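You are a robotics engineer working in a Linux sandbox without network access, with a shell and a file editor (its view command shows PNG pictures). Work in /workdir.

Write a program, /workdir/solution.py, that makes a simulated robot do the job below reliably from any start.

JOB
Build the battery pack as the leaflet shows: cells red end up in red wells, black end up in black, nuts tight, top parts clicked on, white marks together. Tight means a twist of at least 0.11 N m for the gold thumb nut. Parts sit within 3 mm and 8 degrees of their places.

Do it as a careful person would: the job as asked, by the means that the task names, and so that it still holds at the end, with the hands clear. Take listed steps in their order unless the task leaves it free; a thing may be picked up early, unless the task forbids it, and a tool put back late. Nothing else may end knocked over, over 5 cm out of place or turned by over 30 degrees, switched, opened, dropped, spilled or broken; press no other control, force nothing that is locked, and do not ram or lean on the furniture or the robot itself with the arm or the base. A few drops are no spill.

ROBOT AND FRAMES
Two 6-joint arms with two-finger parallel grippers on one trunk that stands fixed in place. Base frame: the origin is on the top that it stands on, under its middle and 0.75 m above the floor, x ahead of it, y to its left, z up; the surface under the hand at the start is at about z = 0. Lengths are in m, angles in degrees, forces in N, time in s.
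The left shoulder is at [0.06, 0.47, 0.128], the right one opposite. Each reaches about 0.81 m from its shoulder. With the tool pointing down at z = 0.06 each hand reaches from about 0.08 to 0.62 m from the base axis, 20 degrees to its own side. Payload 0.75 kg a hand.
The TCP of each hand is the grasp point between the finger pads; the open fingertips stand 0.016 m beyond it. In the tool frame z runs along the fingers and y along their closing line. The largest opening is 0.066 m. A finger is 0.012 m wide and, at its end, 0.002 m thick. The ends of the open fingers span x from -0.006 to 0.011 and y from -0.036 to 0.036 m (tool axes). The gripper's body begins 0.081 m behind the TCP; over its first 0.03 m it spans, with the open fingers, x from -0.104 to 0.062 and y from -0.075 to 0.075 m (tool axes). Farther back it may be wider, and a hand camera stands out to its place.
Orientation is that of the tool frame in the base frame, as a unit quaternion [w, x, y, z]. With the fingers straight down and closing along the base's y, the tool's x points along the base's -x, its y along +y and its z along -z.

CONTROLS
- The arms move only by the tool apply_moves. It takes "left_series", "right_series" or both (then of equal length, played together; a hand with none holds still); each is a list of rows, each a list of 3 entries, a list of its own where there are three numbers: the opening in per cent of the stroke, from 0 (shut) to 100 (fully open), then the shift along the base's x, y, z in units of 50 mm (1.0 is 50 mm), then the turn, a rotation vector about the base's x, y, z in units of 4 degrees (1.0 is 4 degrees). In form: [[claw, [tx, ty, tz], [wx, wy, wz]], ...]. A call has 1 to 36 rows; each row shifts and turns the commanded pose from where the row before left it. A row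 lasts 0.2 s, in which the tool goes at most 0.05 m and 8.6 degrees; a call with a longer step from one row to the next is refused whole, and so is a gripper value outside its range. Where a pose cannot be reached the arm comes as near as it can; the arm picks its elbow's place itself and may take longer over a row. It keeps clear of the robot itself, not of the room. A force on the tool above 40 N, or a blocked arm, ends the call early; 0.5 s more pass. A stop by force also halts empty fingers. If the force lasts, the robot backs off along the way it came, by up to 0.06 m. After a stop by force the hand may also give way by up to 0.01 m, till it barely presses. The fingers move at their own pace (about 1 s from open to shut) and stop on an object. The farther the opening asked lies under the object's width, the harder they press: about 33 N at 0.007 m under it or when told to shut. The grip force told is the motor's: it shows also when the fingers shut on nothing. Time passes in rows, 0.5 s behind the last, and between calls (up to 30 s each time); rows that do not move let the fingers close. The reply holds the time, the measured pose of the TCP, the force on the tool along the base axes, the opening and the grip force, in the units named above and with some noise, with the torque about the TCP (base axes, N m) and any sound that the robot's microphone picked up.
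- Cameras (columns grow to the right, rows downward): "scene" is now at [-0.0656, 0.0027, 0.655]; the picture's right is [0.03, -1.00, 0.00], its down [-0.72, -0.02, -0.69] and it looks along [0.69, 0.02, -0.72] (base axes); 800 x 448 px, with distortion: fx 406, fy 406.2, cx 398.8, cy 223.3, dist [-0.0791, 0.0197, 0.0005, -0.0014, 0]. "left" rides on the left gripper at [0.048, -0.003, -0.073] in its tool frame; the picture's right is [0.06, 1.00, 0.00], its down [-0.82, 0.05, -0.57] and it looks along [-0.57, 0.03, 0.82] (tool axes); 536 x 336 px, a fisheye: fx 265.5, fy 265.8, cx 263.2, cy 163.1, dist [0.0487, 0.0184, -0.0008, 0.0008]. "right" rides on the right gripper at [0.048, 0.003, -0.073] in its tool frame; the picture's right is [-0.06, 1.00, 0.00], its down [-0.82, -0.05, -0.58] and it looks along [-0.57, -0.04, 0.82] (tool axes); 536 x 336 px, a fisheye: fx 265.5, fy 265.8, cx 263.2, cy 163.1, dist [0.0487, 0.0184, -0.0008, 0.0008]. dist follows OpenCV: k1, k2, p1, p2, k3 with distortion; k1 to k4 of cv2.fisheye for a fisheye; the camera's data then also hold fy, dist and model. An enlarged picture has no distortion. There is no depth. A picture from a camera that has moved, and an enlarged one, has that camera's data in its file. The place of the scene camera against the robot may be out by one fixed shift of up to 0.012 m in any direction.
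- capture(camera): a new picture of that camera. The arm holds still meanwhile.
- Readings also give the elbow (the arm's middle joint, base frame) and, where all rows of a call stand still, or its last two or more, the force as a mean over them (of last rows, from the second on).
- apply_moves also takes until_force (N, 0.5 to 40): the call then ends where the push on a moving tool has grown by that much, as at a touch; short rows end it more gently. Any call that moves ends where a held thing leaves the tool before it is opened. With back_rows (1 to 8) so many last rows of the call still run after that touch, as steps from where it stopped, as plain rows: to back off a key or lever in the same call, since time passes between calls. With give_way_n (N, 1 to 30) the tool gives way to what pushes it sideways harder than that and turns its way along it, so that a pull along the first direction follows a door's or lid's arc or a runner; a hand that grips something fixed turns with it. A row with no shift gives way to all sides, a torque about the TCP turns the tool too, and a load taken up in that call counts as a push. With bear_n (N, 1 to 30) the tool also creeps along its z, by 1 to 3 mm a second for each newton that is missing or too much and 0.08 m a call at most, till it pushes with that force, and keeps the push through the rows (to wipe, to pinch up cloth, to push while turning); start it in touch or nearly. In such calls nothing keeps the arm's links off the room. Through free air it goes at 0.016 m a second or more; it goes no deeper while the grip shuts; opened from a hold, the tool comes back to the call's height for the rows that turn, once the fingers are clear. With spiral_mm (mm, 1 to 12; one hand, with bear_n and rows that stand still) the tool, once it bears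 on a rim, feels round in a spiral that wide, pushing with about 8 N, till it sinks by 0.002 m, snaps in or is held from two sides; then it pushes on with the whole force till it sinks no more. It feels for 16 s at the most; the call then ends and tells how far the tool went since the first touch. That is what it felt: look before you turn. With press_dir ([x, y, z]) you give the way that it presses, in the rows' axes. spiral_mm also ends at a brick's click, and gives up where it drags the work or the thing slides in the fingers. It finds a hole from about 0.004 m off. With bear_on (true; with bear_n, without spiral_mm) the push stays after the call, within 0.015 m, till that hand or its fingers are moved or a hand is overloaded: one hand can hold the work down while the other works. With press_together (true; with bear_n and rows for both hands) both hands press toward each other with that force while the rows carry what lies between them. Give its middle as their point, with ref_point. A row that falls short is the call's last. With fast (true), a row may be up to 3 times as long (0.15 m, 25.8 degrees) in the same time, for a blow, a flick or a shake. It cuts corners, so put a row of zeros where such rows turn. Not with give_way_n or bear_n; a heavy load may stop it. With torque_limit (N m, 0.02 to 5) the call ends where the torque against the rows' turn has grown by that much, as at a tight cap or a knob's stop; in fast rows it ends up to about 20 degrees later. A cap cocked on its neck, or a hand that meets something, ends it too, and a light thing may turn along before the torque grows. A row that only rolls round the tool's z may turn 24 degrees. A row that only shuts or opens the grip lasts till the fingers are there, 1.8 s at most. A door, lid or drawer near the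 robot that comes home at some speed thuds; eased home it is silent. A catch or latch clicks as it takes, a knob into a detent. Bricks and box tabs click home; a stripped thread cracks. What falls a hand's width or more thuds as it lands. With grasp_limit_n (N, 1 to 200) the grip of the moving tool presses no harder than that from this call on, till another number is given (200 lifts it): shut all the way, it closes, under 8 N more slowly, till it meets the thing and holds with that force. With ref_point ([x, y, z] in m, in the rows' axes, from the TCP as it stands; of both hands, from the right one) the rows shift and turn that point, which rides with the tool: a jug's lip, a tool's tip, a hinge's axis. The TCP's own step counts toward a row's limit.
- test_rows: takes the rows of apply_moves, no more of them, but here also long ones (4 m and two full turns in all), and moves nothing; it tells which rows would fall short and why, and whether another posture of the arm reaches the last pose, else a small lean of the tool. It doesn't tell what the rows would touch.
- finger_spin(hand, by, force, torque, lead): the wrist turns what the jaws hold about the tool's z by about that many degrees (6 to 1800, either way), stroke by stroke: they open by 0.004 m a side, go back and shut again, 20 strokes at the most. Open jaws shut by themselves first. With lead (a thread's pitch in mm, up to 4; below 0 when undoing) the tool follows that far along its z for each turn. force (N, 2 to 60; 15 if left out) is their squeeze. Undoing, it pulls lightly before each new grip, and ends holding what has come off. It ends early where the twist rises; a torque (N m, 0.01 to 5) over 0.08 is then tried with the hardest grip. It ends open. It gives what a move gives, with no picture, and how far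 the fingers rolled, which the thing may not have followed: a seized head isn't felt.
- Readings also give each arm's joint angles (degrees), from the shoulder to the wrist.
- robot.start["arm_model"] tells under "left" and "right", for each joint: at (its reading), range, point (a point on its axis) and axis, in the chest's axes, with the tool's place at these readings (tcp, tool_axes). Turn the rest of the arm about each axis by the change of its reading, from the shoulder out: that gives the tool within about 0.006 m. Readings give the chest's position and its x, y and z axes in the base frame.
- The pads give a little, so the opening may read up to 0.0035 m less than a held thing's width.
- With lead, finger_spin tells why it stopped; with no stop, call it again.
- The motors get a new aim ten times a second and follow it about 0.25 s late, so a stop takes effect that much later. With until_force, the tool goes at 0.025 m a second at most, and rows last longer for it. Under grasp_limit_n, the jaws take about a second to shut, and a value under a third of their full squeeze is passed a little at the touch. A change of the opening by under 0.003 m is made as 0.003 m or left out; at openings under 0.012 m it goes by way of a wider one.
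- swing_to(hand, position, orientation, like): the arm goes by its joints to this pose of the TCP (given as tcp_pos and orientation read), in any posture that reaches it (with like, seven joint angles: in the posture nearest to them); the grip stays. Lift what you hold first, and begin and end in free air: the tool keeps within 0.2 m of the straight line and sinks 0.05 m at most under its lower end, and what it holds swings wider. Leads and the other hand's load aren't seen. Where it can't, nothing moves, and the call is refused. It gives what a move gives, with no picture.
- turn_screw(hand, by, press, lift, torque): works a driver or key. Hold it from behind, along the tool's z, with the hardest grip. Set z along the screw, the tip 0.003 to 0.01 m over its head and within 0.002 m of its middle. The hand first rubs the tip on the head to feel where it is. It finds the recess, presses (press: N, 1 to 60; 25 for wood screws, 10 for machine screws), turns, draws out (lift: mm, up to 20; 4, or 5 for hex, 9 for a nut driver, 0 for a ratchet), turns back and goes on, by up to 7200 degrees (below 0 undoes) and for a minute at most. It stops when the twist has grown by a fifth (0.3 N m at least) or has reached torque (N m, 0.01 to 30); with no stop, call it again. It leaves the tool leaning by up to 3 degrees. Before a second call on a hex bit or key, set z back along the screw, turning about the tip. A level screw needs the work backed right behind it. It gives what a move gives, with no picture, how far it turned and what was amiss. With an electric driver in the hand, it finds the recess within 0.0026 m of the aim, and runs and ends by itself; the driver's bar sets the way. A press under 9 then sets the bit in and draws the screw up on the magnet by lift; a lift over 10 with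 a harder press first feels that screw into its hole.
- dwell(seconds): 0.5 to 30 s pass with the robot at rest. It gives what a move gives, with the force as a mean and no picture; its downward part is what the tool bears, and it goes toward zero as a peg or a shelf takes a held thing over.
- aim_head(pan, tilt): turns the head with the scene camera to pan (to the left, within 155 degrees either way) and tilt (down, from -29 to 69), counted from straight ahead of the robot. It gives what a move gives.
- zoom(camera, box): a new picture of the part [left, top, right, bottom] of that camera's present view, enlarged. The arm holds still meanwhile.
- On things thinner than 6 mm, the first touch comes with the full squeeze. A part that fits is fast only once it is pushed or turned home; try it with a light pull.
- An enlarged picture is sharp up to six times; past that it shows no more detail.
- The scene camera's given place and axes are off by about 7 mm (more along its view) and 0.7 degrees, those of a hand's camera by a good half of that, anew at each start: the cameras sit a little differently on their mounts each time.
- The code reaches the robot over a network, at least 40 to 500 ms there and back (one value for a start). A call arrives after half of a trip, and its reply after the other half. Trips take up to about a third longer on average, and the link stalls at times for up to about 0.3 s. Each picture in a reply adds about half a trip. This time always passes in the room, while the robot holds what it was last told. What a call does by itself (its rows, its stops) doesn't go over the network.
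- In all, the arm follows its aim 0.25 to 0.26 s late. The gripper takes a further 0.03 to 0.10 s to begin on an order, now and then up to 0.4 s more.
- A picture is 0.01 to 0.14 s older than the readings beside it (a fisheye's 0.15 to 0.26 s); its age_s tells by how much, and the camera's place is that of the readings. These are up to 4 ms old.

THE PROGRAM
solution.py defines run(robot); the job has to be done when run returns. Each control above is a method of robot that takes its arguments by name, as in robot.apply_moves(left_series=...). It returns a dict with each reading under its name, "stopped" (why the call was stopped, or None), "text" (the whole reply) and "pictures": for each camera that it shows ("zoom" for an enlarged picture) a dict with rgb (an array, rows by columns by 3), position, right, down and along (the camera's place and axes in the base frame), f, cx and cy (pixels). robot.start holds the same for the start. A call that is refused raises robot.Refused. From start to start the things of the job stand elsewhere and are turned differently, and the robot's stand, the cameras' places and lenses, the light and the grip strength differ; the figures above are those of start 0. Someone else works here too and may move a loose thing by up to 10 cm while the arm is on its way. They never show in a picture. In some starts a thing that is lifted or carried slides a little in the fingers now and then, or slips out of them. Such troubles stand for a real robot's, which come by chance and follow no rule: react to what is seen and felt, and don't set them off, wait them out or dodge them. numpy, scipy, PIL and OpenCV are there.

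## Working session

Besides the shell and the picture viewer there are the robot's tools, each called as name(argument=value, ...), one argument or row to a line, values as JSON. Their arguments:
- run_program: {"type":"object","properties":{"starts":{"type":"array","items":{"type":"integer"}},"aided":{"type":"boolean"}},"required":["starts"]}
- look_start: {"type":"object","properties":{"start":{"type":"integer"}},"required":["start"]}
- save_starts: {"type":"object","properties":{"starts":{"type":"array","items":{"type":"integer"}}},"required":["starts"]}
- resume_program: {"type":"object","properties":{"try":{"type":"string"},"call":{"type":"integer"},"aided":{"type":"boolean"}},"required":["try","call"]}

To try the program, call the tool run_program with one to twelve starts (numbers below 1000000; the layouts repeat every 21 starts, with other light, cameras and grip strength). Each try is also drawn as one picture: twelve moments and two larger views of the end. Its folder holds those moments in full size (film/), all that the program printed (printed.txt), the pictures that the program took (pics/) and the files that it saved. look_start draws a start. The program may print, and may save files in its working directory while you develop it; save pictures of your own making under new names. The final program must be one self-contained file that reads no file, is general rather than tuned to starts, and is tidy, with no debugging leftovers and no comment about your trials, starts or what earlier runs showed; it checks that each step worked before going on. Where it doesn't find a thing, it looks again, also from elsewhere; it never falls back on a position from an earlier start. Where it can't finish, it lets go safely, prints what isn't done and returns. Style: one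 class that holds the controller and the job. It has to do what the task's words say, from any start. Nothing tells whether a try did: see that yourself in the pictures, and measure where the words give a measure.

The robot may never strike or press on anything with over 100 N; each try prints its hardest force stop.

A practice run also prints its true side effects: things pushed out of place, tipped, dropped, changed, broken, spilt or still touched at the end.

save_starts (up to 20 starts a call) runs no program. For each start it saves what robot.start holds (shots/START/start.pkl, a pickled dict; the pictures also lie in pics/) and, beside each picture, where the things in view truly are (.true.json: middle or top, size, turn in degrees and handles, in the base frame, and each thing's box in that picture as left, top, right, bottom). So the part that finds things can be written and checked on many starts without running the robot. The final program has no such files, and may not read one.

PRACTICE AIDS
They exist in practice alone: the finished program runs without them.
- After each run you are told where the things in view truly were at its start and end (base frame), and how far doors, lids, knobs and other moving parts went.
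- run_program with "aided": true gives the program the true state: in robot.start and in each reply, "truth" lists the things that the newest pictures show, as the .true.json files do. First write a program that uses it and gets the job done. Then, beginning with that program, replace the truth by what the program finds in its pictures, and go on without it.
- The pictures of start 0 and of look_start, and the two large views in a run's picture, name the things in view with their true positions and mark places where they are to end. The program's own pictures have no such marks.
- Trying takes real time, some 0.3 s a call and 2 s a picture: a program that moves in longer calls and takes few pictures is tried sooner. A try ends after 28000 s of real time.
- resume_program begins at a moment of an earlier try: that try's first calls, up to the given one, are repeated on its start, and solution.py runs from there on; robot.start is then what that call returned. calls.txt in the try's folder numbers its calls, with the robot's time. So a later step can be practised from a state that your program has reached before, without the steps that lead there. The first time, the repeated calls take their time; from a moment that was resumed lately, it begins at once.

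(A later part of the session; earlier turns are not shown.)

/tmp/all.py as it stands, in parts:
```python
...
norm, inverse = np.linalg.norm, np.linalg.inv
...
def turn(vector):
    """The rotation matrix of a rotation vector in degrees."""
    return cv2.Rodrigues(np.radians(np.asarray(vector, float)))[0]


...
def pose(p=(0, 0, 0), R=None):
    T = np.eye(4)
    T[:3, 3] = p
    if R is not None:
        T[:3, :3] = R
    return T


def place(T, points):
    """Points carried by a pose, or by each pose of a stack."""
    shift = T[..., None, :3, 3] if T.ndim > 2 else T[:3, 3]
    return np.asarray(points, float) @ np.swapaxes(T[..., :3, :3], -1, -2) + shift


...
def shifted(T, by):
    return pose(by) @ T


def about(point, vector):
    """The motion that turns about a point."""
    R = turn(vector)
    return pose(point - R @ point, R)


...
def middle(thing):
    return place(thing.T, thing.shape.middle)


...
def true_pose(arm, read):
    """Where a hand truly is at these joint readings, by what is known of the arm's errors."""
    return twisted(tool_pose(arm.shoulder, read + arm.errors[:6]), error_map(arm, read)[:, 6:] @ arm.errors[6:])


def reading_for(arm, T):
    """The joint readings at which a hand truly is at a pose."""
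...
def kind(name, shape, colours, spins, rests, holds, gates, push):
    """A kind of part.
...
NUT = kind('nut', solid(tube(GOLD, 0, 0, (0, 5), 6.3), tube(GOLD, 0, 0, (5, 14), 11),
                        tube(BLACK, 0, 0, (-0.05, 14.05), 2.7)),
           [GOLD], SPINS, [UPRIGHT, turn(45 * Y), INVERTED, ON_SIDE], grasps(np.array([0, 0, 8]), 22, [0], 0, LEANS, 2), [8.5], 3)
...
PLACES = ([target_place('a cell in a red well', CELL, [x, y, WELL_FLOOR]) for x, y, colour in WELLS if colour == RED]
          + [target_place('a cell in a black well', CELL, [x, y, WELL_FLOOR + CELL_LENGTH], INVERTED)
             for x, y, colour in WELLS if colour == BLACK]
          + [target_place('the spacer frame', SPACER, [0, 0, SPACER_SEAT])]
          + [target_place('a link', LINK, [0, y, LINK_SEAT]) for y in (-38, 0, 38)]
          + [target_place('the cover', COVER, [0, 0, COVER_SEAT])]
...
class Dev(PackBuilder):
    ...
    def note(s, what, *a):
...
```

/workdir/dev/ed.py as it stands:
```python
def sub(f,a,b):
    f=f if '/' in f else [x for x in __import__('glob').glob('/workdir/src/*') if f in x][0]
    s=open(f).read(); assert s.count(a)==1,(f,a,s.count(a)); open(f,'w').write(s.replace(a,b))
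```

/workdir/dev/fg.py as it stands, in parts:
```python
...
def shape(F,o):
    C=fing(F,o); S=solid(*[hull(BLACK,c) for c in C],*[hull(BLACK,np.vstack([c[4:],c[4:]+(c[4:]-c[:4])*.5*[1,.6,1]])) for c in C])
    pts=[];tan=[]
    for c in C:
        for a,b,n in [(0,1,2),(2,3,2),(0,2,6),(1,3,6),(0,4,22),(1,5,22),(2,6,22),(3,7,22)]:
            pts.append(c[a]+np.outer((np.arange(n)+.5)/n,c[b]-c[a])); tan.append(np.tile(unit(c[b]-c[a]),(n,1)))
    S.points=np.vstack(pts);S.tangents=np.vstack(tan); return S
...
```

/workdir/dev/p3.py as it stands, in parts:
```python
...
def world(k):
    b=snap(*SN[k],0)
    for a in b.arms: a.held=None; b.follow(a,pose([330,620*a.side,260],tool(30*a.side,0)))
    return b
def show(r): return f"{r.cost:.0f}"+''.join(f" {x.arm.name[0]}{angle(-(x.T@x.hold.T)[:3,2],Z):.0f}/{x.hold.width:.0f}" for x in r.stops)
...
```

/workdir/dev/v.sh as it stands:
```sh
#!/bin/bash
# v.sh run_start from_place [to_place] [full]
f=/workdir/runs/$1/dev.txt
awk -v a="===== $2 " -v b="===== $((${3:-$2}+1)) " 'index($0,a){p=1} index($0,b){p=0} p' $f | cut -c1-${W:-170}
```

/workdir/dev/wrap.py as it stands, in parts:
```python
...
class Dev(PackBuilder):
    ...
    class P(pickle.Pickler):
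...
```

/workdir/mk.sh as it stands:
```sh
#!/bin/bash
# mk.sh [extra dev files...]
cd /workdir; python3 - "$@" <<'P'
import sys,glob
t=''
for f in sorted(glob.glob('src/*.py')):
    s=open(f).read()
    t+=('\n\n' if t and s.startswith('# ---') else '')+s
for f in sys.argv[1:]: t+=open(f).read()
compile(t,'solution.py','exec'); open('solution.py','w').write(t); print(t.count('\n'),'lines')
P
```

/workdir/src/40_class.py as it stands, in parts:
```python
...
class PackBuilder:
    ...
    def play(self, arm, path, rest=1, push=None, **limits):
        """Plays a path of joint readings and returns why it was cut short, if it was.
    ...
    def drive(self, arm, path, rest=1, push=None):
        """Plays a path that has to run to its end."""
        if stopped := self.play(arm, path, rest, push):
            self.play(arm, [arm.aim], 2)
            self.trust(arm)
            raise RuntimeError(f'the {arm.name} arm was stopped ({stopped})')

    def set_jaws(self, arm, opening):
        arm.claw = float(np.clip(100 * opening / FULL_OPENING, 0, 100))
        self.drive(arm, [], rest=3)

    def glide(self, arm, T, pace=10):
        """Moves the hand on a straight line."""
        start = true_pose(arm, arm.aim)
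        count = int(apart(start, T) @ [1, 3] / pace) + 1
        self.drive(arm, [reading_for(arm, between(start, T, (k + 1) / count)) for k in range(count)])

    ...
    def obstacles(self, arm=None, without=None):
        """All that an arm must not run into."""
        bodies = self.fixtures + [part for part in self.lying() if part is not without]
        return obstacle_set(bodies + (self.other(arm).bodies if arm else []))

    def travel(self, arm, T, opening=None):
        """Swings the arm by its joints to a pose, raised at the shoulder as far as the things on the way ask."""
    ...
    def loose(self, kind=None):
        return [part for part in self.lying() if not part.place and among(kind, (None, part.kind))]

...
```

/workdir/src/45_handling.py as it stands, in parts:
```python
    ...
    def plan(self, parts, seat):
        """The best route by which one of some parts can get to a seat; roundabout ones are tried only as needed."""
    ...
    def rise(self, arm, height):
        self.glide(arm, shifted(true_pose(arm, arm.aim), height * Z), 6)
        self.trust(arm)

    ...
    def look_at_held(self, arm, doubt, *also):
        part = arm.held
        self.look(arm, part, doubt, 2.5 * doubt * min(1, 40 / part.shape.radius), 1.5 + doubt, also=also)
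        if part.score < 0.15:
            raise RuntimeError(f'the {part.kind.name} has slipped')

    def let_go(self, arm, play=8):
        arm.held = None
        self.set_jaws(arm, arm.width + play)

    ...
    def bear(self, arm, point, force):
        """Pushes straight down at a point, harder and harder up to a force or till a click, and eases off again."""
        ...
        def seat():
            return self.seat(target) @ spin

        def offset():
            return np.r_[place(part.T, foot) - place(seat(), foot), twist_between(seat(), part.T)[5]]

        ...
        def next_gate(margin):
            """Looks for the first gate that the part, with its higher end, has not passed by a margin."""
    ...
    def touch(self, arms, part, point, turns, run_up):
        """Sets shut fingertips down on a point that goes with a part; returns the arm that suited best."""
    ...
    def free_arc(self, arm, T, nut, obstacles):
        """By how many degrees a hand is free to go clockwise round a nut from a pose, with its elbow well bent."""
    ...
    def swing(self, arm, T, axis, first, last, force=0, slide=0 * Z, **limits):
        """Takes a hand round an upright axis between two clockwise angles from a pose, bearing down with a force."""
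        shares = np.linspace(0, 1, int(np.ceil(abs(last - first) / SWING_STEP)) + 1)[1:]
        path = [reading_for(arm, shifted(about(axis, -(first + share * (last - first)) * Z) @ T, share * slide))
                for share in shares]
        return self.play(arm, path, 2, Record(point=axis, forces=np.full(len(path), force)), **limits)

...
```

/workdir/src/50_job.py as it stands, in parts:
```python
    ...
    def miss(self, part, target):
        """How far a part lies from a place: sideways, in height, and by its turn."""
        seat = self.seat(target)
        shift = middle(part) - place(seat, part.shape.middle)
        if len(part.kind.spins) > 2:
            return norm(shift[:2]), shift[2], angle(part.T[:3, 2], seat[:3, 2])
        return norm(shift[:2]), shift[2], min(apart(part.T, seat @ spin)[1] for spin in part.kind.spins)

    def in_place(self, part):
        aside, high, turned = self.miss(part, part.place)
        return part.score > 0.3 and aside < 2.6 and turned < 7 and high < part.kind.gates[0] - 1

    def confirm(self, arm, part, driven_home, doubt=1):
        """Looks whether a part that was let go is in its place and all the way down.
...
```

```bash
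cd /workdir && for r in 025_start23 025_start25 025_start31 026_start33; do echo == $r; W=140 dev/v.sh $r 13 15 | grep -v "look l\|look r\|tiles\|plan"; done | head -150
```

```text
== 025_start23
962 ===== 13 the balance module cpu 200
986     looked [ 2.7  -0.2  48.25] [-0.76 -1.48 -0.45] F [1.3, -0.9, 4.4] open 23.8
991     looked [ 0.89  0.24 12.17] [-0.62  0.05 -0.03] F [22.1, -20.8, 4.5] open 23.8
995     feel [-0.16  0.15  4.25] [-0.39  0.21 -0.1 ] F [21.4, -20.5, 3.3] open 23.8
996     feel [-0.09  0.06  4.25] [-0.55  0.1   0.1 ] F [19.4, -20.3, 4.3] open 23.8
997     feel [-0.09  0.16  4.35] [-0.55  0.1   0.1 ] F [10.7, -11.5, 1.4] open 23.8
998     feel [-0.19 -0.02  4.57] [-0.71  0.11  0.11] F [10.7, -10.0, 0.3] open 23.8
999     feel [-0.1   0.07  3.98] [-0.74  0.1   0.02] F [16.5, -16.6, 1.5] open 23.8
1000     feel [-0.18  0.01  4.16] [-0.67 -0.02 -0.12] F [10.0, -10.1, -0.4] open 23.8
1001     feel [-1.3  -1.13  6.27] [-1.06  0.23 -0.26] F [-7.0, 6.5, -5.2] open 23.8
1002     feel [-0.98 -0.93  6.46] [-1.04  0.27 -0.01] F [7.5, -7.7, -0.1] open 23.8
1003     feel [-0.29 -0.25  5.67] [-1.04  0.27 -0.01] F [10.4, -10.7, 1.6] open 23.8
1005     looked [-0.33 -0.08  5.53] [-1.54  0.66 -0.08] F [10.4, -10.7, 1.6] open 23.8
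1009     looked [-0.47  0.28 12.22] [-0.1  -0.09 -0.24] F [-16.0, 17.1, -6.3] open 23.8
1013     feel [0.76 0.46 5.47] [ 0.94  0.09 -0.01] F [0.2, 1.4, 3.9] open 23.8
1014     feel [0.52 0.39 4.09] [ 1.02  0.13 -0.18] F [-8.9, 9.2, -1.9] open 23.8
1015     feel [0.23 0.19 3.78] [ 1.03  0.15 -0.1 ] F [-4.4, 5.4, 0.7] open 23.8
1016     feel [0.11 0.21 2.19] [ 1.11  0.23 -0.03] F [-14.4, 15.9, -4.1] open 23.8
1018     looked [-0.17  0.28  1.98] [ 0.93  0.44 -0.08] F [-14.4, 15.9, -4.1] open 23.8
1019     down [ 0.02 -0.48  1.42] [-0.37  0.15  0.36] F [17.4, -17.7, 7.4] open 23.8
1020     bear [ 0.12  0.37  2.06 -0.38  0.13  0.2 ] [14.04, -13.87, 13.68]
1021     bear [ 0.02  0.66  1.78 -0.46  0.18 -0.05] [-4.98, 4.01, 12.7]
1022 SOUND ['heard: snap']
1022     bear [-0.18  0.35  0.88 -0.47  0.19  0.03] [0.69, -2.62, 20.7]
1023     pushed [-0.41  0.38  0.21] [-0.22  0.05 -0.03] F [-10.6, 10.5, -5.9] open 23.8
1027   miss [0.33 0.23 0.22] holder [ 6.76 -3.36 -6.99]
1027 ===== 14 the fuse cpu 211
1047     looked [-1.66  1.21 42.03] [1.75 2.21 1.11] F [-4.2, 10.3, 0.5] open 28.5
1051     looked [-0.39  0.19 15.19] [0.2  0.41 0.2 ] F [-0.9, -1.6, 4.7] open 28.5
1055     feel [ 0.14 -0.36  8.28] [-0.2  -0.37 -0.43] F [-3.2, 6.0, 6.1] open 28.1
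1056     feel [ 0.14 -0.36  8.18] [-0.2  -0.37 -0.43] F [-4.0, 5.4, 8.4] open 28.1
1057     feel [ 0.14 -0.39  8.09] [-0.48 -0.36 -0.2 ] F [-3.5, 4.8, 7.9] open 28.1
1058     feel [ 0.18 -0.33  8.03] [-0.66 -0.63 -0.17] F [-1.0, -1.6, 7.6] open 28.1
1059     feel [-0.06  0.26  7.58] [-0.6  -0.71 -0.27] F [-0.5, -5.0, 8.1] open 28.1
1060     feel [0.02 0.09 7.65] [-0.65 -0.81 -0.42] F [-2.4, 6.2, 7.0] open 28.1
1061     feel [0.01 0.15 7.54] [-0.49 -0.81 -0.46] F [-1.6, -0.8, 7.5] open 28.1
1062     feel [0.12 0.1  7.45] [-0.65 -0.81 -0.42] F [-2.4, 1.0, 8.4] open 28.1
1063     feel [0.13 0.1  7.35] [-0.65 -0.81 -0.42] F [-2.7, 0.9, 7.3] open 28.1
1065     looked [-0.89  0.14  6.44] [-0.21  1.91 -1.16] F [-2.7, 0.9, 7.3] open 28.1
1066     down [-0.06 -0.47  5.51] [-0.11 -0.36 -0.01] F [-6.7, 11.7, 10.8] open 28.1
1067 SOUND ['heard: snap']
1067     bear [-0.22 -0.6   1.31  0.42 -0.15  0.05] [-9.1, 10.74, 17.74]
1068     pushed [-0.11 -0.42  0.39] [ 0.49  0.02 -0.03] F [-6.6, 10.8, 7.7] open 28.1
1072   miss [2.47 1.69 3.07] holder [ 7.51 -4.08 -7.19]
1085     bear [ 0.99  0.5   0.98 -0.04 -0.15  0.12] [-3.34, 4.14, 12.14]
1086     bear [-1.34  1.01 -0.15  0.31  0.32 -0.01] [-4.14, 4.95, 17.57]
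1087     bear [-2.54  1.04 -0.73  0.63  0.43 -0.1 ] [-1.51, 1.76, 27.82]
1088 STOPPED stopped in row 7 (left hand): the force on the tool passed its limit at 41 N (the readings are from after the stop); the comman
1088     bear [0. 0. 0. 0. 0. 0.] [-2.33, 2.06, 37.71]
1093   miss [ 1.53 -0.01  4.19] holder [ 6.8  -4.   -7.29]
1093 ===== 15 the dust cap cpu 223
1115     looked [-0.51 -0.74 48.84] [-1.26 -0.9  -0.22] F [1.1, -1.2, 5.6] open 16.4
1118     looked [ 0.34 -0.42 15.72] [ 0.4  -0.    0.27] F [1.4, -1.3, 4.9] open 16.4
1122     feel [-0.15  0.    9.03] [ 1.03  0.   -2.11] F [-12.2, 10.7, -2.5] open 16.4
1123     feel [-0.15 -0.1   9.03] [ 1.03  0.   -2.12] F [-9.3, 8.4, -1.4] open 16.4
1124     feel [-0.21 -0.16  7.33] [ 1.35 -0.05 -2.27] F [-13.3, 12.2, -2.4] open 16.4
1126     looked [-0.25 -0.05  7.22] [ 1.34 -0.16 -2.18] F [-13.3, 12.2, -2.4] open 16.4
1127     down [ 0.53 -0.41  1.29] [-0.28 -0.13 -0.26] F [11.6, -10.1, 4.1] open 16.4
1128     bear [-0.15  0.29  2.22 -0.42  0.1   0.02] [-6.81, 5.1, 3.02]
1129 SOUND ['heard: snap']
1129     bear [ 0.16  0.18  0.72 -0.42  0.1   0.03] [3.98, -4.95, 15.44]
1130     pushed [ 0.03 -0.1   0.08] [-0.44 -0.06  0.08] F [8.0, -7.3, 0.9] open 16.4
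1134   miss [ 0.09 -0.05  0.19] holder [ 7.09 -3.93 -7.03]
The pack is built.
calls 1136 cpu 230
== 025_start25
976 ===== 13 the balance module cpu 184
994     looked [ 2.41  0.03 38.37] [-0.61 -0.29  0.69] F [-15.1, 13.8, -4.6] open 23.8
998     looked [ 0.25 -0.09 11.12] [ 0.19  0.4  -0.24] F [-2.1, 1.9, 2.9] open 23.8
1002     feel [-0.04 -0.27  2.84] [ 0.39  0.31 -0.21] F [3.9, -2.1, 4.0] open 23.8
1004     looked [ 0.42 -0.27  2.47] [ 0.38  0.37 -0.32] F [3.9, -2.1, 4.0] open 23.8
1005     down [-0.06 -0.28  2.46] [-0.21  0.04  0.05] F [14.6, -11.7, 4.0] open 23.8
1006     bear [-0.36  0.09  3.04 -0.22 -0.11  0.09] [5.57, -4.53, 8.86]
1007     bear [-0.66  1.    2.94 -0.21  0.04  0.04] [5.04, -6.43, 16.46]
1008 SOUND ['heard: snap']
1008     bear [-1.37  0.71  1.95 -0.21  0.1  -0.32] [9.39, -10.92, 25.44]
1009     pushed [-1.33  0.63  1.26] [-0.2   0.14 -0.16] F [1.5, -1.0, -0.5] open 23.8
1013   miss [0.54 1.   0.31] holder [16.06 -7.51 -9.44]
1013 ===== 14 the fuse cpu 190
1032     looked [ 0.4   0.67 36.86] [ 0.61  0.14 -0.89] F [-3.7, 6.6, 1.9] open 28.9
1036     looked [-1.46 -0.92 15.23] [ 0.34  1.47 -0.29] F [0.9, -2.5, 4.3] open 28.9
1040     feel [-0.24  0.43  8.4 ] [ 0.01 -0.59  0.42] F [0.0, 2.6, 4.7] open 28.9
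1041     feel [-0.34  0.39  8.3 ] [ 0.17 -0.6   0.39] F [-4.9, 9.1, 5.8] open 28.9
1042     feel [-0.12  0.2   8.43] [ 0.35 -0.94  0.26] F [-5.3, 8.4, 6.1] open 28.9
1043     feel [-0.09  0.22  8.46] [ 0.6  -1.06  0.3 ] F [-5.0, 9.7, 6.8] open 28.9
1044     feel [-0.09  0.22  8.46] [ 0.6  -1.06  0.3 ] F [-2.8, 7.3, 5.8] open 28.9
1045     feel [-0.16  0.17  8.5 ] [ 0.62 -1.16  0.46] F [-5.3, 11.0, 6.0] open 28.9
1046     feel [ 0.59 -0.54  9.26] [ 0.54 -1.57  0.3 ] F [-3.2, 1.7, 7.1] open 28.9
1047     feel [ 0.71 -0.72  9.28] [ 0.44 -1.63  0.23] F [-1.8, 2.3, 6.5] open 28.9
1048     feel [ 0.61 -0.72  9.18] [ 0.5  -1.64  0.13] F [-3.7, 6.5, 7.1] open 28.9
1050     looked [-0.65 -1.55  9.14] [ 0.73 -0.22  0.2 ] F [-3.7, 6.5, 7.1] open 28.9
1055     looked [ 0.08 -0.73 15.39] [-0.19  0.01 -0.3 ] F [5.0, -13.2, -4.6] open 28.9
1059     feel [ 1.26 -1.21 10.14] [-0.76  0.63 -1.97] F [3.7, -12.1, -2.6] open 28.9
1060     feel [ 1.06 -0.9  10.26] [-1.17  0.66 -1.98] F [5.4, -12.5, -1.9] open 28.9
1061     feel [ 0.07 -0.38  9.47] [-1.28  1.19 -1.95] F [4.5, -11.2, -1.7] open 28.9
1062     feel [-0.23 -0.09  9.07] [-1.28  1.19 -1.96] F [1.7, -7.3, -3.1] open 28.9
1063     feel [-0.23 -0.21  9.28] [-1.47  1.2  -2.09] F [3.6, -7.6, -2.1] open 28.9
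1064     feel [0.23 0.13 9.63] [-1.39  1.04 -2.02] F [1.2, -6.7, -1.3] open 28.9
1065     feel [0.37 0.15 9.77] [-1.5   0.94 -2.08] F [3.8, -11.0, -1.2] open 28.9
1066     feel [0.27 0.23 9.77] [-1.43  0.93 -2.59] F [2.6, -10.0, -0.7] open 28.9
1067     feel [0.27 0.23 9.77] [-1.43  0.93 -2.59] F [1.8, -4.9, -1.9] open 28.9
1069     looked [-0.59 -0.39  9.82] [-1.48  1.63 -2.53] F [1.8, -4.9, -1.9] open 28.9
1073     looked [-0.93 -1.68 14.9 ] [-0.08  0.34 -0.02] F [-3.8, 9.8, 1.6] open 28.9
1075     feel [ 0.61 -0.65 10.33] [-0.18 -0.13  0.47] F [-3.1, 7.0, 6.9] open 28.9
1076     feel [ 0.49 -0.64 10.23] [ 0.11 -0.41  0.83] F [-3.5, 8.7, 5.5] open 28.9
1077     feel [ 0.55 -0.67 10.29] [ 0.09 -0.57  0.82] F [-4.3, 7.8, 6.9] open 28.9
1078     feel [ 0.42 -0.69 10.27] [ 0.06 -0.5   1.09] F [-3.3, 8.0, 5.4] open 28.9
1079     feel [ 0.41 -0.62 10.26] [ 0.1  -0.5   1.25] F [-0.9, 5.5, 6.1] open 28.9
1080     feel [ 0.31 -0.52 10.27] [ 0.1  -0.5   1.25] F [0.7, 3.7, 5.8] open 28.9
1081     feel [ 0.27 -0.55 10.23] [ 0.08 -0.66  1.24] F [-1.7, 6.4, 5.7] open 28.9
1082     feel [ 0.36 -0.3  10.42] [ 0.4  -0.94  1.35] F [-4.0, 8.3, 7.0] open 28.9
1083     feel [ 0.86 -0.97 10.35] [ 0.17 -1.26  1.21] F [-3.4, 7.0, 8.0] open 28.9
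1085     looked [ 0.44 -1.75 10.39] [ 0.49 -0.9   1.73] F [-3.4, 7.0, 8.0] open 28.9
1090     looked [-0.37 -0.38 13.71] [-0.32  0.37 -0.51] F [5.0, -10.7, -5.8] open 28.9
1094     feel [-0.81 -0.38  9.34] [-0.9  -0.28 -0.62] F [-1.6, 2.1, 4.6] open 28.9
1095     feel [-1.31 -0.09  8.76] [-0.49 -1.17 -0.56] F [-3.9, 8.9, 6.3] open 28.9
1096     feel [-1.22 -0.02  8.75] [-0.53 -1.16 -0.3 ] F [-6.7, 11.5, 7.8] open 28.9
1097     feel [-1.31 -0.07  8.7 ] [-0.7  -1.51 -0.11] F [-4.4, 7.4, 6.8] open 28.9
1098     feel [-0.76 -0.19  8.85] [-0.78 -1.66 -0.02] F [-4.8, 6.0, 7.4] open 28.9
1099     feel [-0.16 -0.6   9.37] [-0.85 -1.98 -0.18] F [-5.2, 7.2, 8.1] open 28.9
1100     feel [ 0.8  -0.77  9.47] [-0.9  -2.5  -0.18] F [-4.1, 1.4, 7.4] open 28.9
1101     feel [-1.11 -0.55  8.68] [-0.91 -2.5   0.23] F [-5.3, 5.9, 6.7] open 28.9
1102     feel [-1.31 -0.55  8.58] [-0.91 -2.5   0.23] F [-2.5, 3.4, 7.1] open 28.9
1104     looked [-1.82 -1.2   8.59] [-0.97 -2.06  0.09] F [-2.5, 3.4, 7.1] open 28.9
1109     looked [-0.26 -0.92 15.55] [ 0.46  0.08 -0.14] F [3.3, -5.5, -5.6] open 28.9
1113     feel [ 1.16 -0.35 10.21] [-0.12  1.08 -0.04] F [-4.1, 7.5, 3.7] open 28.9
1114     feel [ 1.2  -0.42 10.14] [-0.04  1.24 -0.13] F [-1.8, 2.3, 5.5] open 28.9
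1115     feel [ 1.2  -0.47 10.14] [-0.07  1.5  -0.04] F [-1.9, 1.4, 5.2] open 28.9
1116     feel [ 1.17 -1.25 10.21] [ 0.07  1.56 -0.21] F [-2.1, 0.2, 6.6] open 28.9
1117     feel [ 1.17 -1.15 10.21] [-0.06  1.57 -0.02] F [1.7, -0.3, 6.1] open 28.9
1118     feel [ 1.07 -1.15 10.11] [-0.06  1.57 -0.02] F [0.5, 0.3, 4.0] open 28.9
1119     feel [-1.25  1.28  8.38] [0.23 2.76 0.36] F [3.3, -6.0, -2.9] open 28.9
1120     feel [-1.16  1.24  8.48] [0.26 2.49 0.27] F [3.0, -7.6, -2.4] open 28.9
1121     feel [-1.15  1.18  8.48] [0.23 2.49 0.11] F [-0.5, -4.4, -1.5] open 28.9
1123     looked [-0.54  0.29  8.51] [-0.16 -0.05  0.18] F [-0.5, -4.4, -1.5] open 28.9
1127     looked [-0.61 -0.54 15.55] [ 0.51  1.05 -0.4 ] F [0.6, 0.0, -5.6] open 28.9
1131     feel [ 0.36 -1.24  8.86] [-0.93  0.84 -2.37] F [3.4, -10.1, -4.7] open 28.9
1132     feel [ 0.12 -1.    8.45] [-1.33  0.71 -2.22] F [4.9, -11.6, -3.1] open 28.9
1133     feel [0.28 1.17 7.7 ] [-1.28  1.13 -1.8 ] F [1.3, -7.8, -2.6] open 28.9
1134     feel [0.18 1.21 7.6 ] [-1.31  1.13 -1.96] F [0.3, -3.5, -2.6] open 28.9
1135     feel [0.16 1.19 7.57] [-1.15  1.18 -1.98] F [-0.4, -3.9, -2.3] open 28.9
1136     feel [0.48 1.1  7.69] [-1.25  1.39 -2.21] F [0.8, -6.4, -0.7] open 28.9
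1137     feel [1.73 0.8  8.44] [-1.43  1.24 -2.6 ] F [1.6, -8.5, -2.2] open 28.9
1138     feel [3.46 0.72 9.06] [-1.66  1.16 -2.87] F [2.1, -7.5, -0.6] open 28.9
1139     feel [3.43 0.55 8.97] [-1.88  0.94 -3.02] F [3.1, -5.4, -0.8] open 28.9
1141     looked [-0.03  0.26  7.37] [-1.71  0.07 -3.32] F [3.1, -5.4, -0.8] open 28.9
Trouble: the fuse does not go into its place.
1174     looked [ 0.91 -1.22 41.76] [ 0.14 -0.77  1.33] F [-1.8, 6.5, 1.7] open 27.8
1178     looked [-0.28 -0.72 15.2 ] [-0.42 -0.2  -1.04] F [0.8, -1.5, 4.3] open 27.8
```

```bash
cd /workdir && cp -r src /tmp/src_bak6 && cat dev/ed.py && python3 - <<'P'
import sys; sys.path.append('/workdir/dev')
from ed import sub
sub('45_handling', '''    def bear(self, arm, point, force):
        """Pushes straight down at a point, harder and harder up to a force or till a click, and eases off again."""
        aim, clicks, reached = arm.aim, self.clicks, 0
        for stage in np.linspace(0, force, int(np.ceil(force / 10)) + 1)[1:]:
            stopped = self.play(arm, [aim] * 4, 3, Record(point=point, forces=np.linspace(reached, stage, 5)[1:]))
            self.note('bear', arm)
            reached = 0 if stopped else stage
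            if stopped or self.clicks > clicks:
                break
        self.drive(arm, [aim] * 4, 1, Record(point=point, forces=np.linspace(reached, 0, 5)[1:]))
''', '''    def bear(self, arm, point, force, circling=False):
        """Pushes down at a point, harder and harder up to a force or till a click, and eases off again.

        If the hand circles as it pushes, a part that hangs on a rim or is wedged finds its way in.
        """
        def push(motions, to):
            path = [reading_for(arm, motion @ T) for motion in motions]
            return self.play(arm, path, 2, Record(point=point, forces=np.linspace(reached, to, len(path) + 1)[1:]))

        T, clicks, reached, straight = true_pose(arm, arm.aim), self.clicks, 0, [pose()] * 4
        ring = [shifted(about(point, np.sin(np.radians(2 * a)) * Z), 1.3 * turn(a * Z) @ X) for a in range(0, 360, 45)]
        for stage, motions in itertools.product(np.linspace(0, force, int(np.ceil(force / 10)) + 1)[1:],
                                                [straight, ring[:3], ring[3:6], ring[6:]] if circling else [straight]):
            reached = 0 if push(motions, stage) else stage
            self.note('bear', arm)
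            T = shifted(T, min(arm.T[2, 3] - T[2, 3] - 1, 0) * Z)
            if self.clicks > clicks:
                break
        push(straight[:2], reached)
        push(straight, 0)
''')
sub('45_handling', '''        self.travel(arm, aim(gates[0] + 28)[0])
        self.look_at_held(arm, 2, seat())
''', '''        def click_home():
            """Pushes till the part clicks; returns the gate from which to start again if it stays high."""
            for _ in range(2):
                if self.clicks == clicks:
                    self.glide(arm, aim(offset()[2] - 2)[0], 3)
                    self.bear(arm, aim(0)[1], part.kind.push, circling=True)
                    self.note('pushed', arm, seat())
                if self.clicks == clicks and next_gate(gates[0] - 2.7):
                    return gates[0]
            return 0

        self.travel(arm, aim(gates[0] + 28)[0])
        self.look_at_held(arm, 2, seat())
''')
sub('45_handling', '''            if not gate and part.kind is not NUT:
                self.glide(arm, aim(-1)[0], 3)
                self.note('down', arm, seat())
                self.bear(arm, aim(0)[1], part.kind.push)
                self.note('pushed', arm, seat())
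                gate = next_gate(2.2) if target.on and self.clicks == clicks else 0
        if part.kind is NUT:
            self.swing(arm, arm.T, middle(part), 0, self.free_arc(arm, arm.T, part, self.obstacles()), 3)
            self.drive(arm, [arm.aim], 0)
        clicked = bool(target.on) and self.clicks > clicks
        self.let_go(arm)
        part.T = seat() if clicked else part.T
        self.rise(arm, 35)
        self.confirm(arm, part, clicked or not (target.on or part.kind is NUT), 0.3 if clicked else 1)
''', '''            if target.on and not gate:
                gate = click_home()
        if part.kind is NUT:
            self.swing(arm, arm.T, middle(part), 0, self.free_arc(arm, arm.T, part, self.obstacles()), 3)
            self.drive(arm, [arm.aim], 0)
        elif not target.on:
            self.glide(arm, aim(-1)[0], 3)
            self.note('down', arm, seat())
            self.bear(arm, aim(0)[1], part.kind.push)
            self.note('pushed', arm, seat())
        clicked = bool(target.on) and self.clicks > clicks
        self.let_go(arm)
        part.T = seat() if clicked else part.T
        self.rise(arm, 35)
        self.confirm(arm, part, clicked)
''')
sub('45_handling', '''        arm = self.touch(self.arms, part, top, turns, 8)
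        self.bear(arm, top, 2 * part.kind.push if part.kind.push < 15 else 30)
        self.rise(arm, 25)
        self.set_jaws(arm, 40)
        self.confirm(arm, part, True)
''', '''        clicks, arm = self.clicks, self.touch(self.arms, part, top, turns, 8)
        self.bear(arm, top, min(2 * part.kind.push, 30))
        self.rise(arm, 25)
        self.set_jaws(arm, 40)
        self.confirm(arm, part, bool(part.place.on) and self.clicks > clicks)
''')
sub('45_handling', "self.confirm(arm, nut, tight, 0.4 if tight else 1)", "self.confirm(arm, nut, tight)")
sub('50_job', '''    def confirm(self, arm, part, driven_home, doubt=1):
        """Looks whether a part that was let go is in its place and all the way down.

        If it does not seem to be in its place, the head camera has another look with the arms out of its way.
        """
        left = part.T
''', '''    def confirm(self, arm, part, locked):
        """Looks whether a part that was let go is in its place; locked tells that it has clicked or turned tight.

        If it does not seem to be in its place, the head camera has another look with the arms out of its way.
        """
        left, doubt, part.fast = part.T, 0.35 if locked else 1, locked
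''')
sub('50_job', '''        elif self.in_place(part):
            part.fast = driven_home and self.miss(part, part.place)[1] < 1.6
        else:
            part.place = None
''', '''        elif not self.in_place(part):
            part.place, part.fast = None, False
        elif not (part.place.on or part.kind is NUT):
            part.fast = self.miss(part, part.place)[1] < 1.6
''')
P
cat dev/s3.py; cat dev/snap.sh
```

```text
def sub(f,a,b):
    f=f if '/' in f else [x for x in __import__('glob').glob('/workdir/src/*') if f in x][0]
    s=open(f).read(); assert s.count(a)==1,(f,a,s.count(a)); open(f,'w').write(s.replace(a,b))
exec(open('/workdir/dev/lib.py').read())
import builtins; P=builtins.print
def snap(run,start,k):
    b=Dev.__new__(Dev); restore(b,open(f'runs/{run:03d}_start{start}/snap_{k}.txt').read().split()[1]); b.n=0; b.log=[]
    if len(b.fixtures)==4: b.fixtures+=[body(sh,pose([283.3,-6.6,0],turn(2.64*Z))) for sh in (LEAFLET_FOOT,LEAFLET_SHEET,LEAFLET_RIBS)]
    for a in b.arms: a.shunned=[]; a.rest=pose([330,620*a.side,260],tool(30*a.side,0))
    return b
#!/bin/bash
# snap.sh run_dir k -> dev/snap.py
cd /workdir; python3 - "$@" <<'P'
import sys
n,t=open(f'runs/{sys.argv[1]}/snap_{sys.argv[2]}.txt').read().split()
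open('dev/snap.py','w').write(f'SNAP = {t!r}\n'); print('call',n)
P
```

```bash
cd /workdir && export OMP_NUM_THREADS=1 OPENBLAS_NUM_THREADS=1 && cat dev/lib.py && python3 - <<'P'
import sys; sys.path.append('/workdir/dev')
from ed import sub
sub('50_job', "if part.place and self.miss(part, target)[1] > 3.5:", "if part.place and not part.fast and self.miss(part, target)[1] > 3.5:")
P
./mk.sh dev/wrap.py; sed -n 181,215p runs/027_start33/dev.txt | cut -c1-250
cat > dev/p4.py <<'P'
# re-picking of parts that lie in or near their seats
exec(open('/workdir/dev/p3.py').read().split("if __name__")[0])
for k in map(int,sys.argv[1:]):
    b=world(k); out=[]
    rng=np.random.default_rng(k)
    for n,tg in enumerate(PLACES):
        seat=b.seat(tg); p=sorted(b.loose(tg.kind),key=lambda p:norm(middle(p)-seat[:3,3]))[0]
        if n in (5,6,9,10,12,13,14,15):
            res=[]
            for rep in range(2):
                p.T=shifted(about(place(seat,p.shape.middle),rng.normal(0,1,3)*[3,3,2]*min(1,30/p.shape.radius))@seat,[*rng.normal(0,1.5,2),5]); t=time.time()
                try: r=b.plan([p],seat); res.append(show(r))
                except RuntimeError: res.append('NONE')
                res[-1]+=f' {time.time()-t:.0f}s'
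            out.append(f'{tg.kind.name[:5]} {res}')
        p.T=seat; p.place=tg; p.fast=True
    P(k,' | '.join(out),flush=True)
P
timeout 500 python3 dev/p4.py 12 & timeout 500 python3 dev/p4.py 7; wait
```

```text
import glob,pickle,sys,time,json
import subprocess
_t=''.join(open(f).read() for f in sorted(glob.glob('/workdir/src/*.py')))+open('/workdir/dev/wrap.py').read()
open('/tmp/all.py','w').write(_t); exec(compile(_t,'/tmp/all.py','exec'))
_logprint=print
del print
np.set_printoptions(precision=2,suppress=True,linewidth=190)
sys.path.append('/workdir'); from mont import mont
def load(run,start):
    d=f'/workdir/runs/{run:03d}_start{start}'; L=pickle.load(open(d+'/log.pkl','rb'))
    files=sorted((f for f in glob.glob(d+'/pics/*.png') if not f.split('/')[-1].startswith('000_')),key=lambda f:int(f.split('/')[-1].split('_')[0]))
    k=len(files)-sum(len(e['pictures']) for e in L)
    for e in L:
        for c,p in e['pictures'].items():
            p['file']=files[k]; k+=1
    return L
def draw(view,bodies=None,scale=1,allpts=False):
    im=np.clip(view.rgb[...,::-1],0,255).astype(np.uint8); im=cv2.resize(im,None,fx=scale,fy=scale,interpolation=cv2.INTER_CUBIC)
    for b in (view.scene if bodies is None else bodies):
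        loc=b.shape.points if allpts else visible_edges(view,b).local
        for p in project(view,place(b.T,loc)):
            cv2.circle(im,tuple(int(round(16*((v+.5)*scale-.5))) for v in np.clip(p,-1e3,1e4)),10,(255,0,255),-1,cv2.LINE_AA,4)
    return im

_build0=Dev.build
class End(BaseException): pass
class Replay:
    class Refused(Exception): pass
    def __init__(s,run,start,upto=10**9):
        s.L=load(run,start); s.k=0; s.upto=upto; s.start=pickle.load(open(f'/workdir/runs/{run:03d}_start{start}/start.pkl','rb'))
    def __getattr__(s,name):
        def f(**kw):
            if s.k>=min(len(s.L),s.upto): raise End
            e=s.L[s.k]
            if e['control']!=name or e['args'].get('camera')!=kw.get('camera'):
                print('diverged at',s.k+1,e['control'],name); raise End
            s.k+=1; return {**e,'pictures':{c:{**p,'rgb':cv2.imread(p['file'])[...,::-1].copy()} for c,p in e['pictures'].items()}}
        return f
def replay(run,start,upto=10**9,cls=None):
    globals().update(SNAP=None,UPTO=99); Dev.build=_build0
    exec(open(f'/workdir/runs/{run:03d}_start{start}/solution.py').read().split('SNAP, UPTO = None, 99')[1],globals())
    b=(cls or Dev)(Replay(run,start,upto))
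    globals()['print']=_logprint
    try: b.build()
    except End: pass
    except RuntimeError as e: _logprint('RuntimeError',e)
    finally: del globals()['print']
    return b

def replay_from(run,start,k,upto=10**9,cls=None,own=False):
    """replay from snapshot k; own: with the run's own solution.py"""
    n,t=open(f'/workdir/runs/{run:03d}_start{start}/snap_{k}.txt').read().split()
    R=Replay(run,start,upto); R.k=int(n); R.start={**R.start,'t':100}
    globals().update(SNAP=t,UPTO=99); b=(cls or Dev)(R); b.n=int(n); globals()['print']=_logprint
    import os; cwd=os.getcwd(); os.chdir('/tmp')
    try:
        for tg in PLACES[k:]: b.fill(tg)
    except End: pass
    finally: del globals()['print']; os.chdir(cwd)
    return b
2139 lines
1179   look l [-0.32  0.33 -0.03  0.05  0.01 -0.03] fuse 0.29 [-2.31, 1.37, -2.61, -3.07, -2.58, 1.23] H [  0.6 556. ] [ 0.2   0.38 -0.02]
1179   miss [3.47 2.52 4.65] holder [ 1.57 -0.83  1.71]
1181   miss [3.44 2.39 4.71] holder [ 1.57 -0.83  1.71]
1184  tiles H [  0.77 200.  ] cel*:0.57/21 cel*:0.00/0 cel*:0.58/10 cel*:0.00/0 spa*:0.27/198 lin*:0.03/31 lin*:0.27/28 lin*:0.06/32 mod*:0.82/90 cel*:0.36/12 cel*:0.00/0 cov*:0.62/214 fus:0.14/41 nut*:0.63/33 cap:0.50/32 nut*:0.58/31
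1187  tiles H [  0.78 201.  ] cel*:0.52/21 cel*:0.00/0 cel*:0.58/10 cel*:0.00/0 spa*:0.28/198 lin*:0.03/31 lin*:0.27/28 lin*:0.06/31 mod*:0.82/91 cel*:0.44/14 cel*:0.00/0 cov*:0.57/229 nut*:0.62/35 cap:0.50/32 nut*:0.58/31
Trouble: no way was found to bring a part to its place.
1214  tiles H [  0.79 201.  ] cel*:0.57/21 cel*:0.00/0 cel*:0.58/10 cel*:0.00/0 spa*:0.27/198 lin*:0.03/31 lin*:0.27/28 lin*:0.06/31 mod*:0.80/90 cel*:0.44/14 cel*:0.00/0 cov*:0.56/229 nut*:0.62/35 cap:0.50/32 nut*:0.56/32
1217  tiles H [  0.78 200.  ] cel*:0.52/21 cel*:0.00/0 cel*:0.58/10 cel*:0.00/0 spa*:0.28/198 lin*:0.03/31 lin*:0.27/28 lin*:0.06/31 mod*:0.83/90 cel*:0.44/14 cel*:0.00/0 cov*:0.57/229 nut*:0.62/35 cap:0.50/32 nut*:0.56/32
Trouble: no way was found to bring a part to its place.
1244  tiles H [  0.78 201.  ] cel*:0.57/21 cel*:0.00/0 cel*:0.58/10 cel*:0.00/0 spa*:0.28/198 lin*:0.03/31 lin*:0.27/28 lin*:0.06/31 mod*:0.82/91 cel*:0.44/14 cel*:0.00/0 cov*:0.56/229 nut*:0.62/35 cap:0.50/32 nut*:0.58/31
1247  tiles H [  0.78 201.  ] cel*:0.57/21 cel*:0.00/0 cel*:0.58/10 cel*:0.00/0 spa*:0.28/198 lin*:0.03/31 lin*:0.27/28 lin*:0.06/31 mod*:0.83/91 cel*:0.44/14 cel*:0.00/0 cov*:0.56/229 nut*:0.59/35 cap:0.50/32 nut*:0.56/32
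Trouble: no way was found to bring a part to its place.
1274  tiles H [  0.78 201.  ] cel*:0.57/21 cel*:0.00/0 cel*:0.58/10 cel*:0.00/0 spa*:0.28/198 lin*:0.03/31 lin*:0.27/28 lin*:0.06/31 mod*:0.84/91 cel*:0.44/14 cel*:0.00/0 cov*:0.56/229 nut*:0.59/35 cap:0.50/32 nut*:0.58/31
1277  tiles H [  0.79 200.  ] cel*:0.57/21 cel*:0.00/0 cel*:0.58/10 cel*:0.00/0 spa*:0.27/198 lin*:0.03/31 lin*:0.27/28 lin*:0.06/31 mod*:0.83/90 cel*:0.44/14 cel*:0.00/0 cov*:0.55/229 nut*:0.62/35 cap:0.50/32 nut*:0.56/32
Trouble: no way was found to bring a part to its place.
1304  tiles H [  0.78 201.  ] cel*:0.57/21 cel*:0.00/0 cel*:0.58/10 cel*:0.00/0 spa*:0.28/198 lin*:0.03/31 lin*:0.27/28 lin*:0.06/31 mod*:0.82/90 cel*:0.44/14 cel*:0.00/0 cov*:0.56/229 nut*:0.59/35 cap:0.50/32 nut*:0.58/31
1307  tiles H [  0.78 201.  ] cel*:0.57/21 cel*:0.00/0 cel*:0.58/10 cel*:0.00/0 spa*:0.27/198 lin*:0.03/31 lin*:0.27/28 lin*:0.09/31 mod*:0.82/90 cel*:0.44/14 cel*:0.00/0 cov*:0.56/229 nut*:0.59/35 cap:0.50/32 nut*:0.56/32
Trouble: no way was found to bring a part to its place.
1334  tiles H [  0.77 201.  ] cel*:0.57/21 cel*:0.00/0 cel*:0.58/10 cel*:0.00/0 spa*:0.27/198 lin*:0.03/31 lin*:0.27/28 lin*:0.06/31 mod*:0.80/91 cel*:0.44/14 cel*:0.00/0 cov*:0.56/229 nut*:0.62/35 cap:0.50/32 nut*:0.58/31
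1337  tiles H [  0.77 201.  ] cel*:0.52/21 cel*:0.00/0 cel*:0.58/10 cel*:0.00/0 spa*:0.28/198 lin*:0.03/31 lin*:0.27/28 lin*:0.06/31 mod*:0.80/91 cel*:0.44/14 cel*:0.00/0 cov*:0.56/229 nut*:0.62/35 cap:0.50/32 nut*:0.58/31
Trouble: no way was found to bring a part to its place.
1364  tiles H [  0.77 201.  ] cel*:0.52/21 cel*:0.00/0 cel*:0.58/10 cel*:0.00/0 spa*:0.28/198 lin*:0.03/31 lin*:0.27/28 lin*:0.06/31 mod*:0.84/90 cel*:0.44/14 cel*:0.00/0 cov*:0.57/229 nut*:0.59/35 cap:0.50/32 nut*:0.58/31
1367  tiles H [  0.78 201.  ] cel*:0.57/21 cel*:0.00/0 cel*:0.58/10 cel*:0.00/0 spa*:0.27/198 lin*:0.03/31 lin*:0.27/28 lin*:0.09/31 mod*:0.80/91 cel*:0.44/14 cel*:0.00/0 cov*:0.58/229 nut*:0.62/35 cap:0.53/32 nut*:0.58/31
Trouble: no way was found to bring a part to its place.
1394  tiles H [  0.78 200.  ] cel*:0.57/21 cel*:0.00/0 cel*:0.58/10 cel*:0.00/0 spa*:0.28/198 lin*:0.03/31 lin*:0.27/28 lin*:0.06/31 mod*:0.78/90 cel*:0.44/14 cel*:0.00/0 cov*:0.57/229 nut*:0.59/35 cap:0.50/32 nut*:0.56/32
1397  tiles H [  0.77 201.  ] cel*:0.52/21 cel*:0.00/0 cel*:0.58/10 cel*:0.00/0 spa*:0.28/198 lin*:0.03/31 lin*:0.27/28 lin*:0.06/31 mod*:0.82/90 cel*:0.44/14 cel*:0.00/0 cov*:0.55/229 nut*:0.62/35 cap:0.50/32 nut*:0.58/31
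Trouble: no way was found to bring a part to its place.
1424  tiles H [  0.77 201.  ] cel*:0.52/21 cel*:0.00/0 cel*:0.58/10 cel*:0.00/0 spa*:0.27/198 lin*:0.03/31 lin*:0.27/28 lin*:0.06/31 mod*:0.83/91 cel*:0.44/14 cel*:0.00/0 cov*:0.56/229 nut*:0.62/35 cap:0.50/32 nut*:0.58/31
1427  tiles H [  0.78 201.  ] cel*:0.52/21 cel*:0.00/0 cel*:0.58/10 cel*:0.00/0 spa*:0.27/198 lin*:0.03/31 lin*:0.27/28 lin*:0.06/31 mod*:0.83/91 cel*:0.44/14 cel*:0.00/0 cov*:0.57/229 nut*:0.59/35 cap:0.50/32 nut*:0.58/31
Trouble: no way was found to bring a part to its place.
1454  tiles H [  0.78 201.  ] cel*:0.48/21 cel*:0.00/0 cel*:0.58/10 cel*:0.00/0 spa*:0.27/198 lin*:0.03/31 lin*:0.27/28 lin*:0.06/31 mod*:0.83/90 cel*:0.44/14 cel*:0.00/0 cov*:0.56/229 nut*:0.62/35 cap:0.50/32 nut*:0.58/31
1457  tiles H [  0.78 201.  ] cel*:0.48/21 cel*:0.00/0 cel*:0.58/10 cel*:0.00/0 spa*:0.28/198 lin*:0.03/31 lin*:0.27/28 lin*:0.06/31 mod*:0.80/90 cel*:0.44/14 cel*:0.00/0 cov*:0.56/229 nut*:0.62/35 cap:0.50/32 nut*:0.58/31
Trouble: no way was found to bring a part to its place.
Not done: the fuse, the dust cap.
calls 1481 cpu 161
7 cell ['7 l35/18 l35/18 0s', '7 l37/18 l35/18 0s'] | space ['9 l45/59 l45/59 0s', '9 l44/59 l45/59 0s'] | link ['10 l31/12 l30/12 0s', '9 l41/32 l40/32 1s'] | cover ['9 l56/56 l55/56 0s', '9 l56/56 l55/56 0s'] | nut ['7 r40/22 r40/22 0s', '7 r40/22 r45/22 0s'] | modul ['10 l53/25 l55/25 0s', '10 l53/25 l55/25 0s'] | fuse ['8 l49/8 l50/8 0s', '8 l51/8 l50/8 0s'] | cap ['8 l35/18 l35/18 0s', '7 l38/18 l40/18 0s']Traceback (most recent call last):
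  File "/workdir/dev/p4.py", line 7, in <module>
    seat=b.seat(tg); p=sorted(b.loose(tg.kind),key=lambda p:norm(middle(p)-seat[:3,3]))[0]
                       ~~~~~~~~~~~~~~~~~~~~~~~~~~~~~~~~~~~~~~~~~~~~~~~~~~~~~~~~~~~~~~~~^^^
IndexError: list index out of range
```

```bash
cd /workdir && grep -h "STOPPED" runs/02[345]_*/dev.txt | sed 's/^[0-9]* //; s/row [0-9]*//; s/at [0-9]* N//' | cut -c1-110 | sort | uniq -c | sort -rn | head; grep "thud\|left the\|slipped" runs/02[345]_*/dev.txt | cut -c1-200 | head -30
```

```text
     12 STOPPED stopped in  (left hand): the torque grew by the amount asked; the commanded pose is now the measured o
     11 STOPPED stopped in  (right hand): the torque grew by the amount asked; the commanded pose is now the measured 
      9 STOPPED stopped in  (right hand): the force on the tool passed its limit  (the readings are from after the sto
      4 STOPPED stopped in  (left hand): the force on the tool passed its limit  (the readings are from after the stop
runs/025_start23/dev.txt:Trouble: the cell has slipped.
runs/025_start24/dev.txt:Trouble: the cell has slipped.
runs/025_start33/dev.txt:Trouble: the cell has slipped.
runs/025_start33/dev.txt:Trouble: the nut has slipped.
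runs/025_start34/dev.txt:Trouble: the fuse has slipped.
runs/025_start35/dev.txt:504 SOUND ['heard: thud']
```

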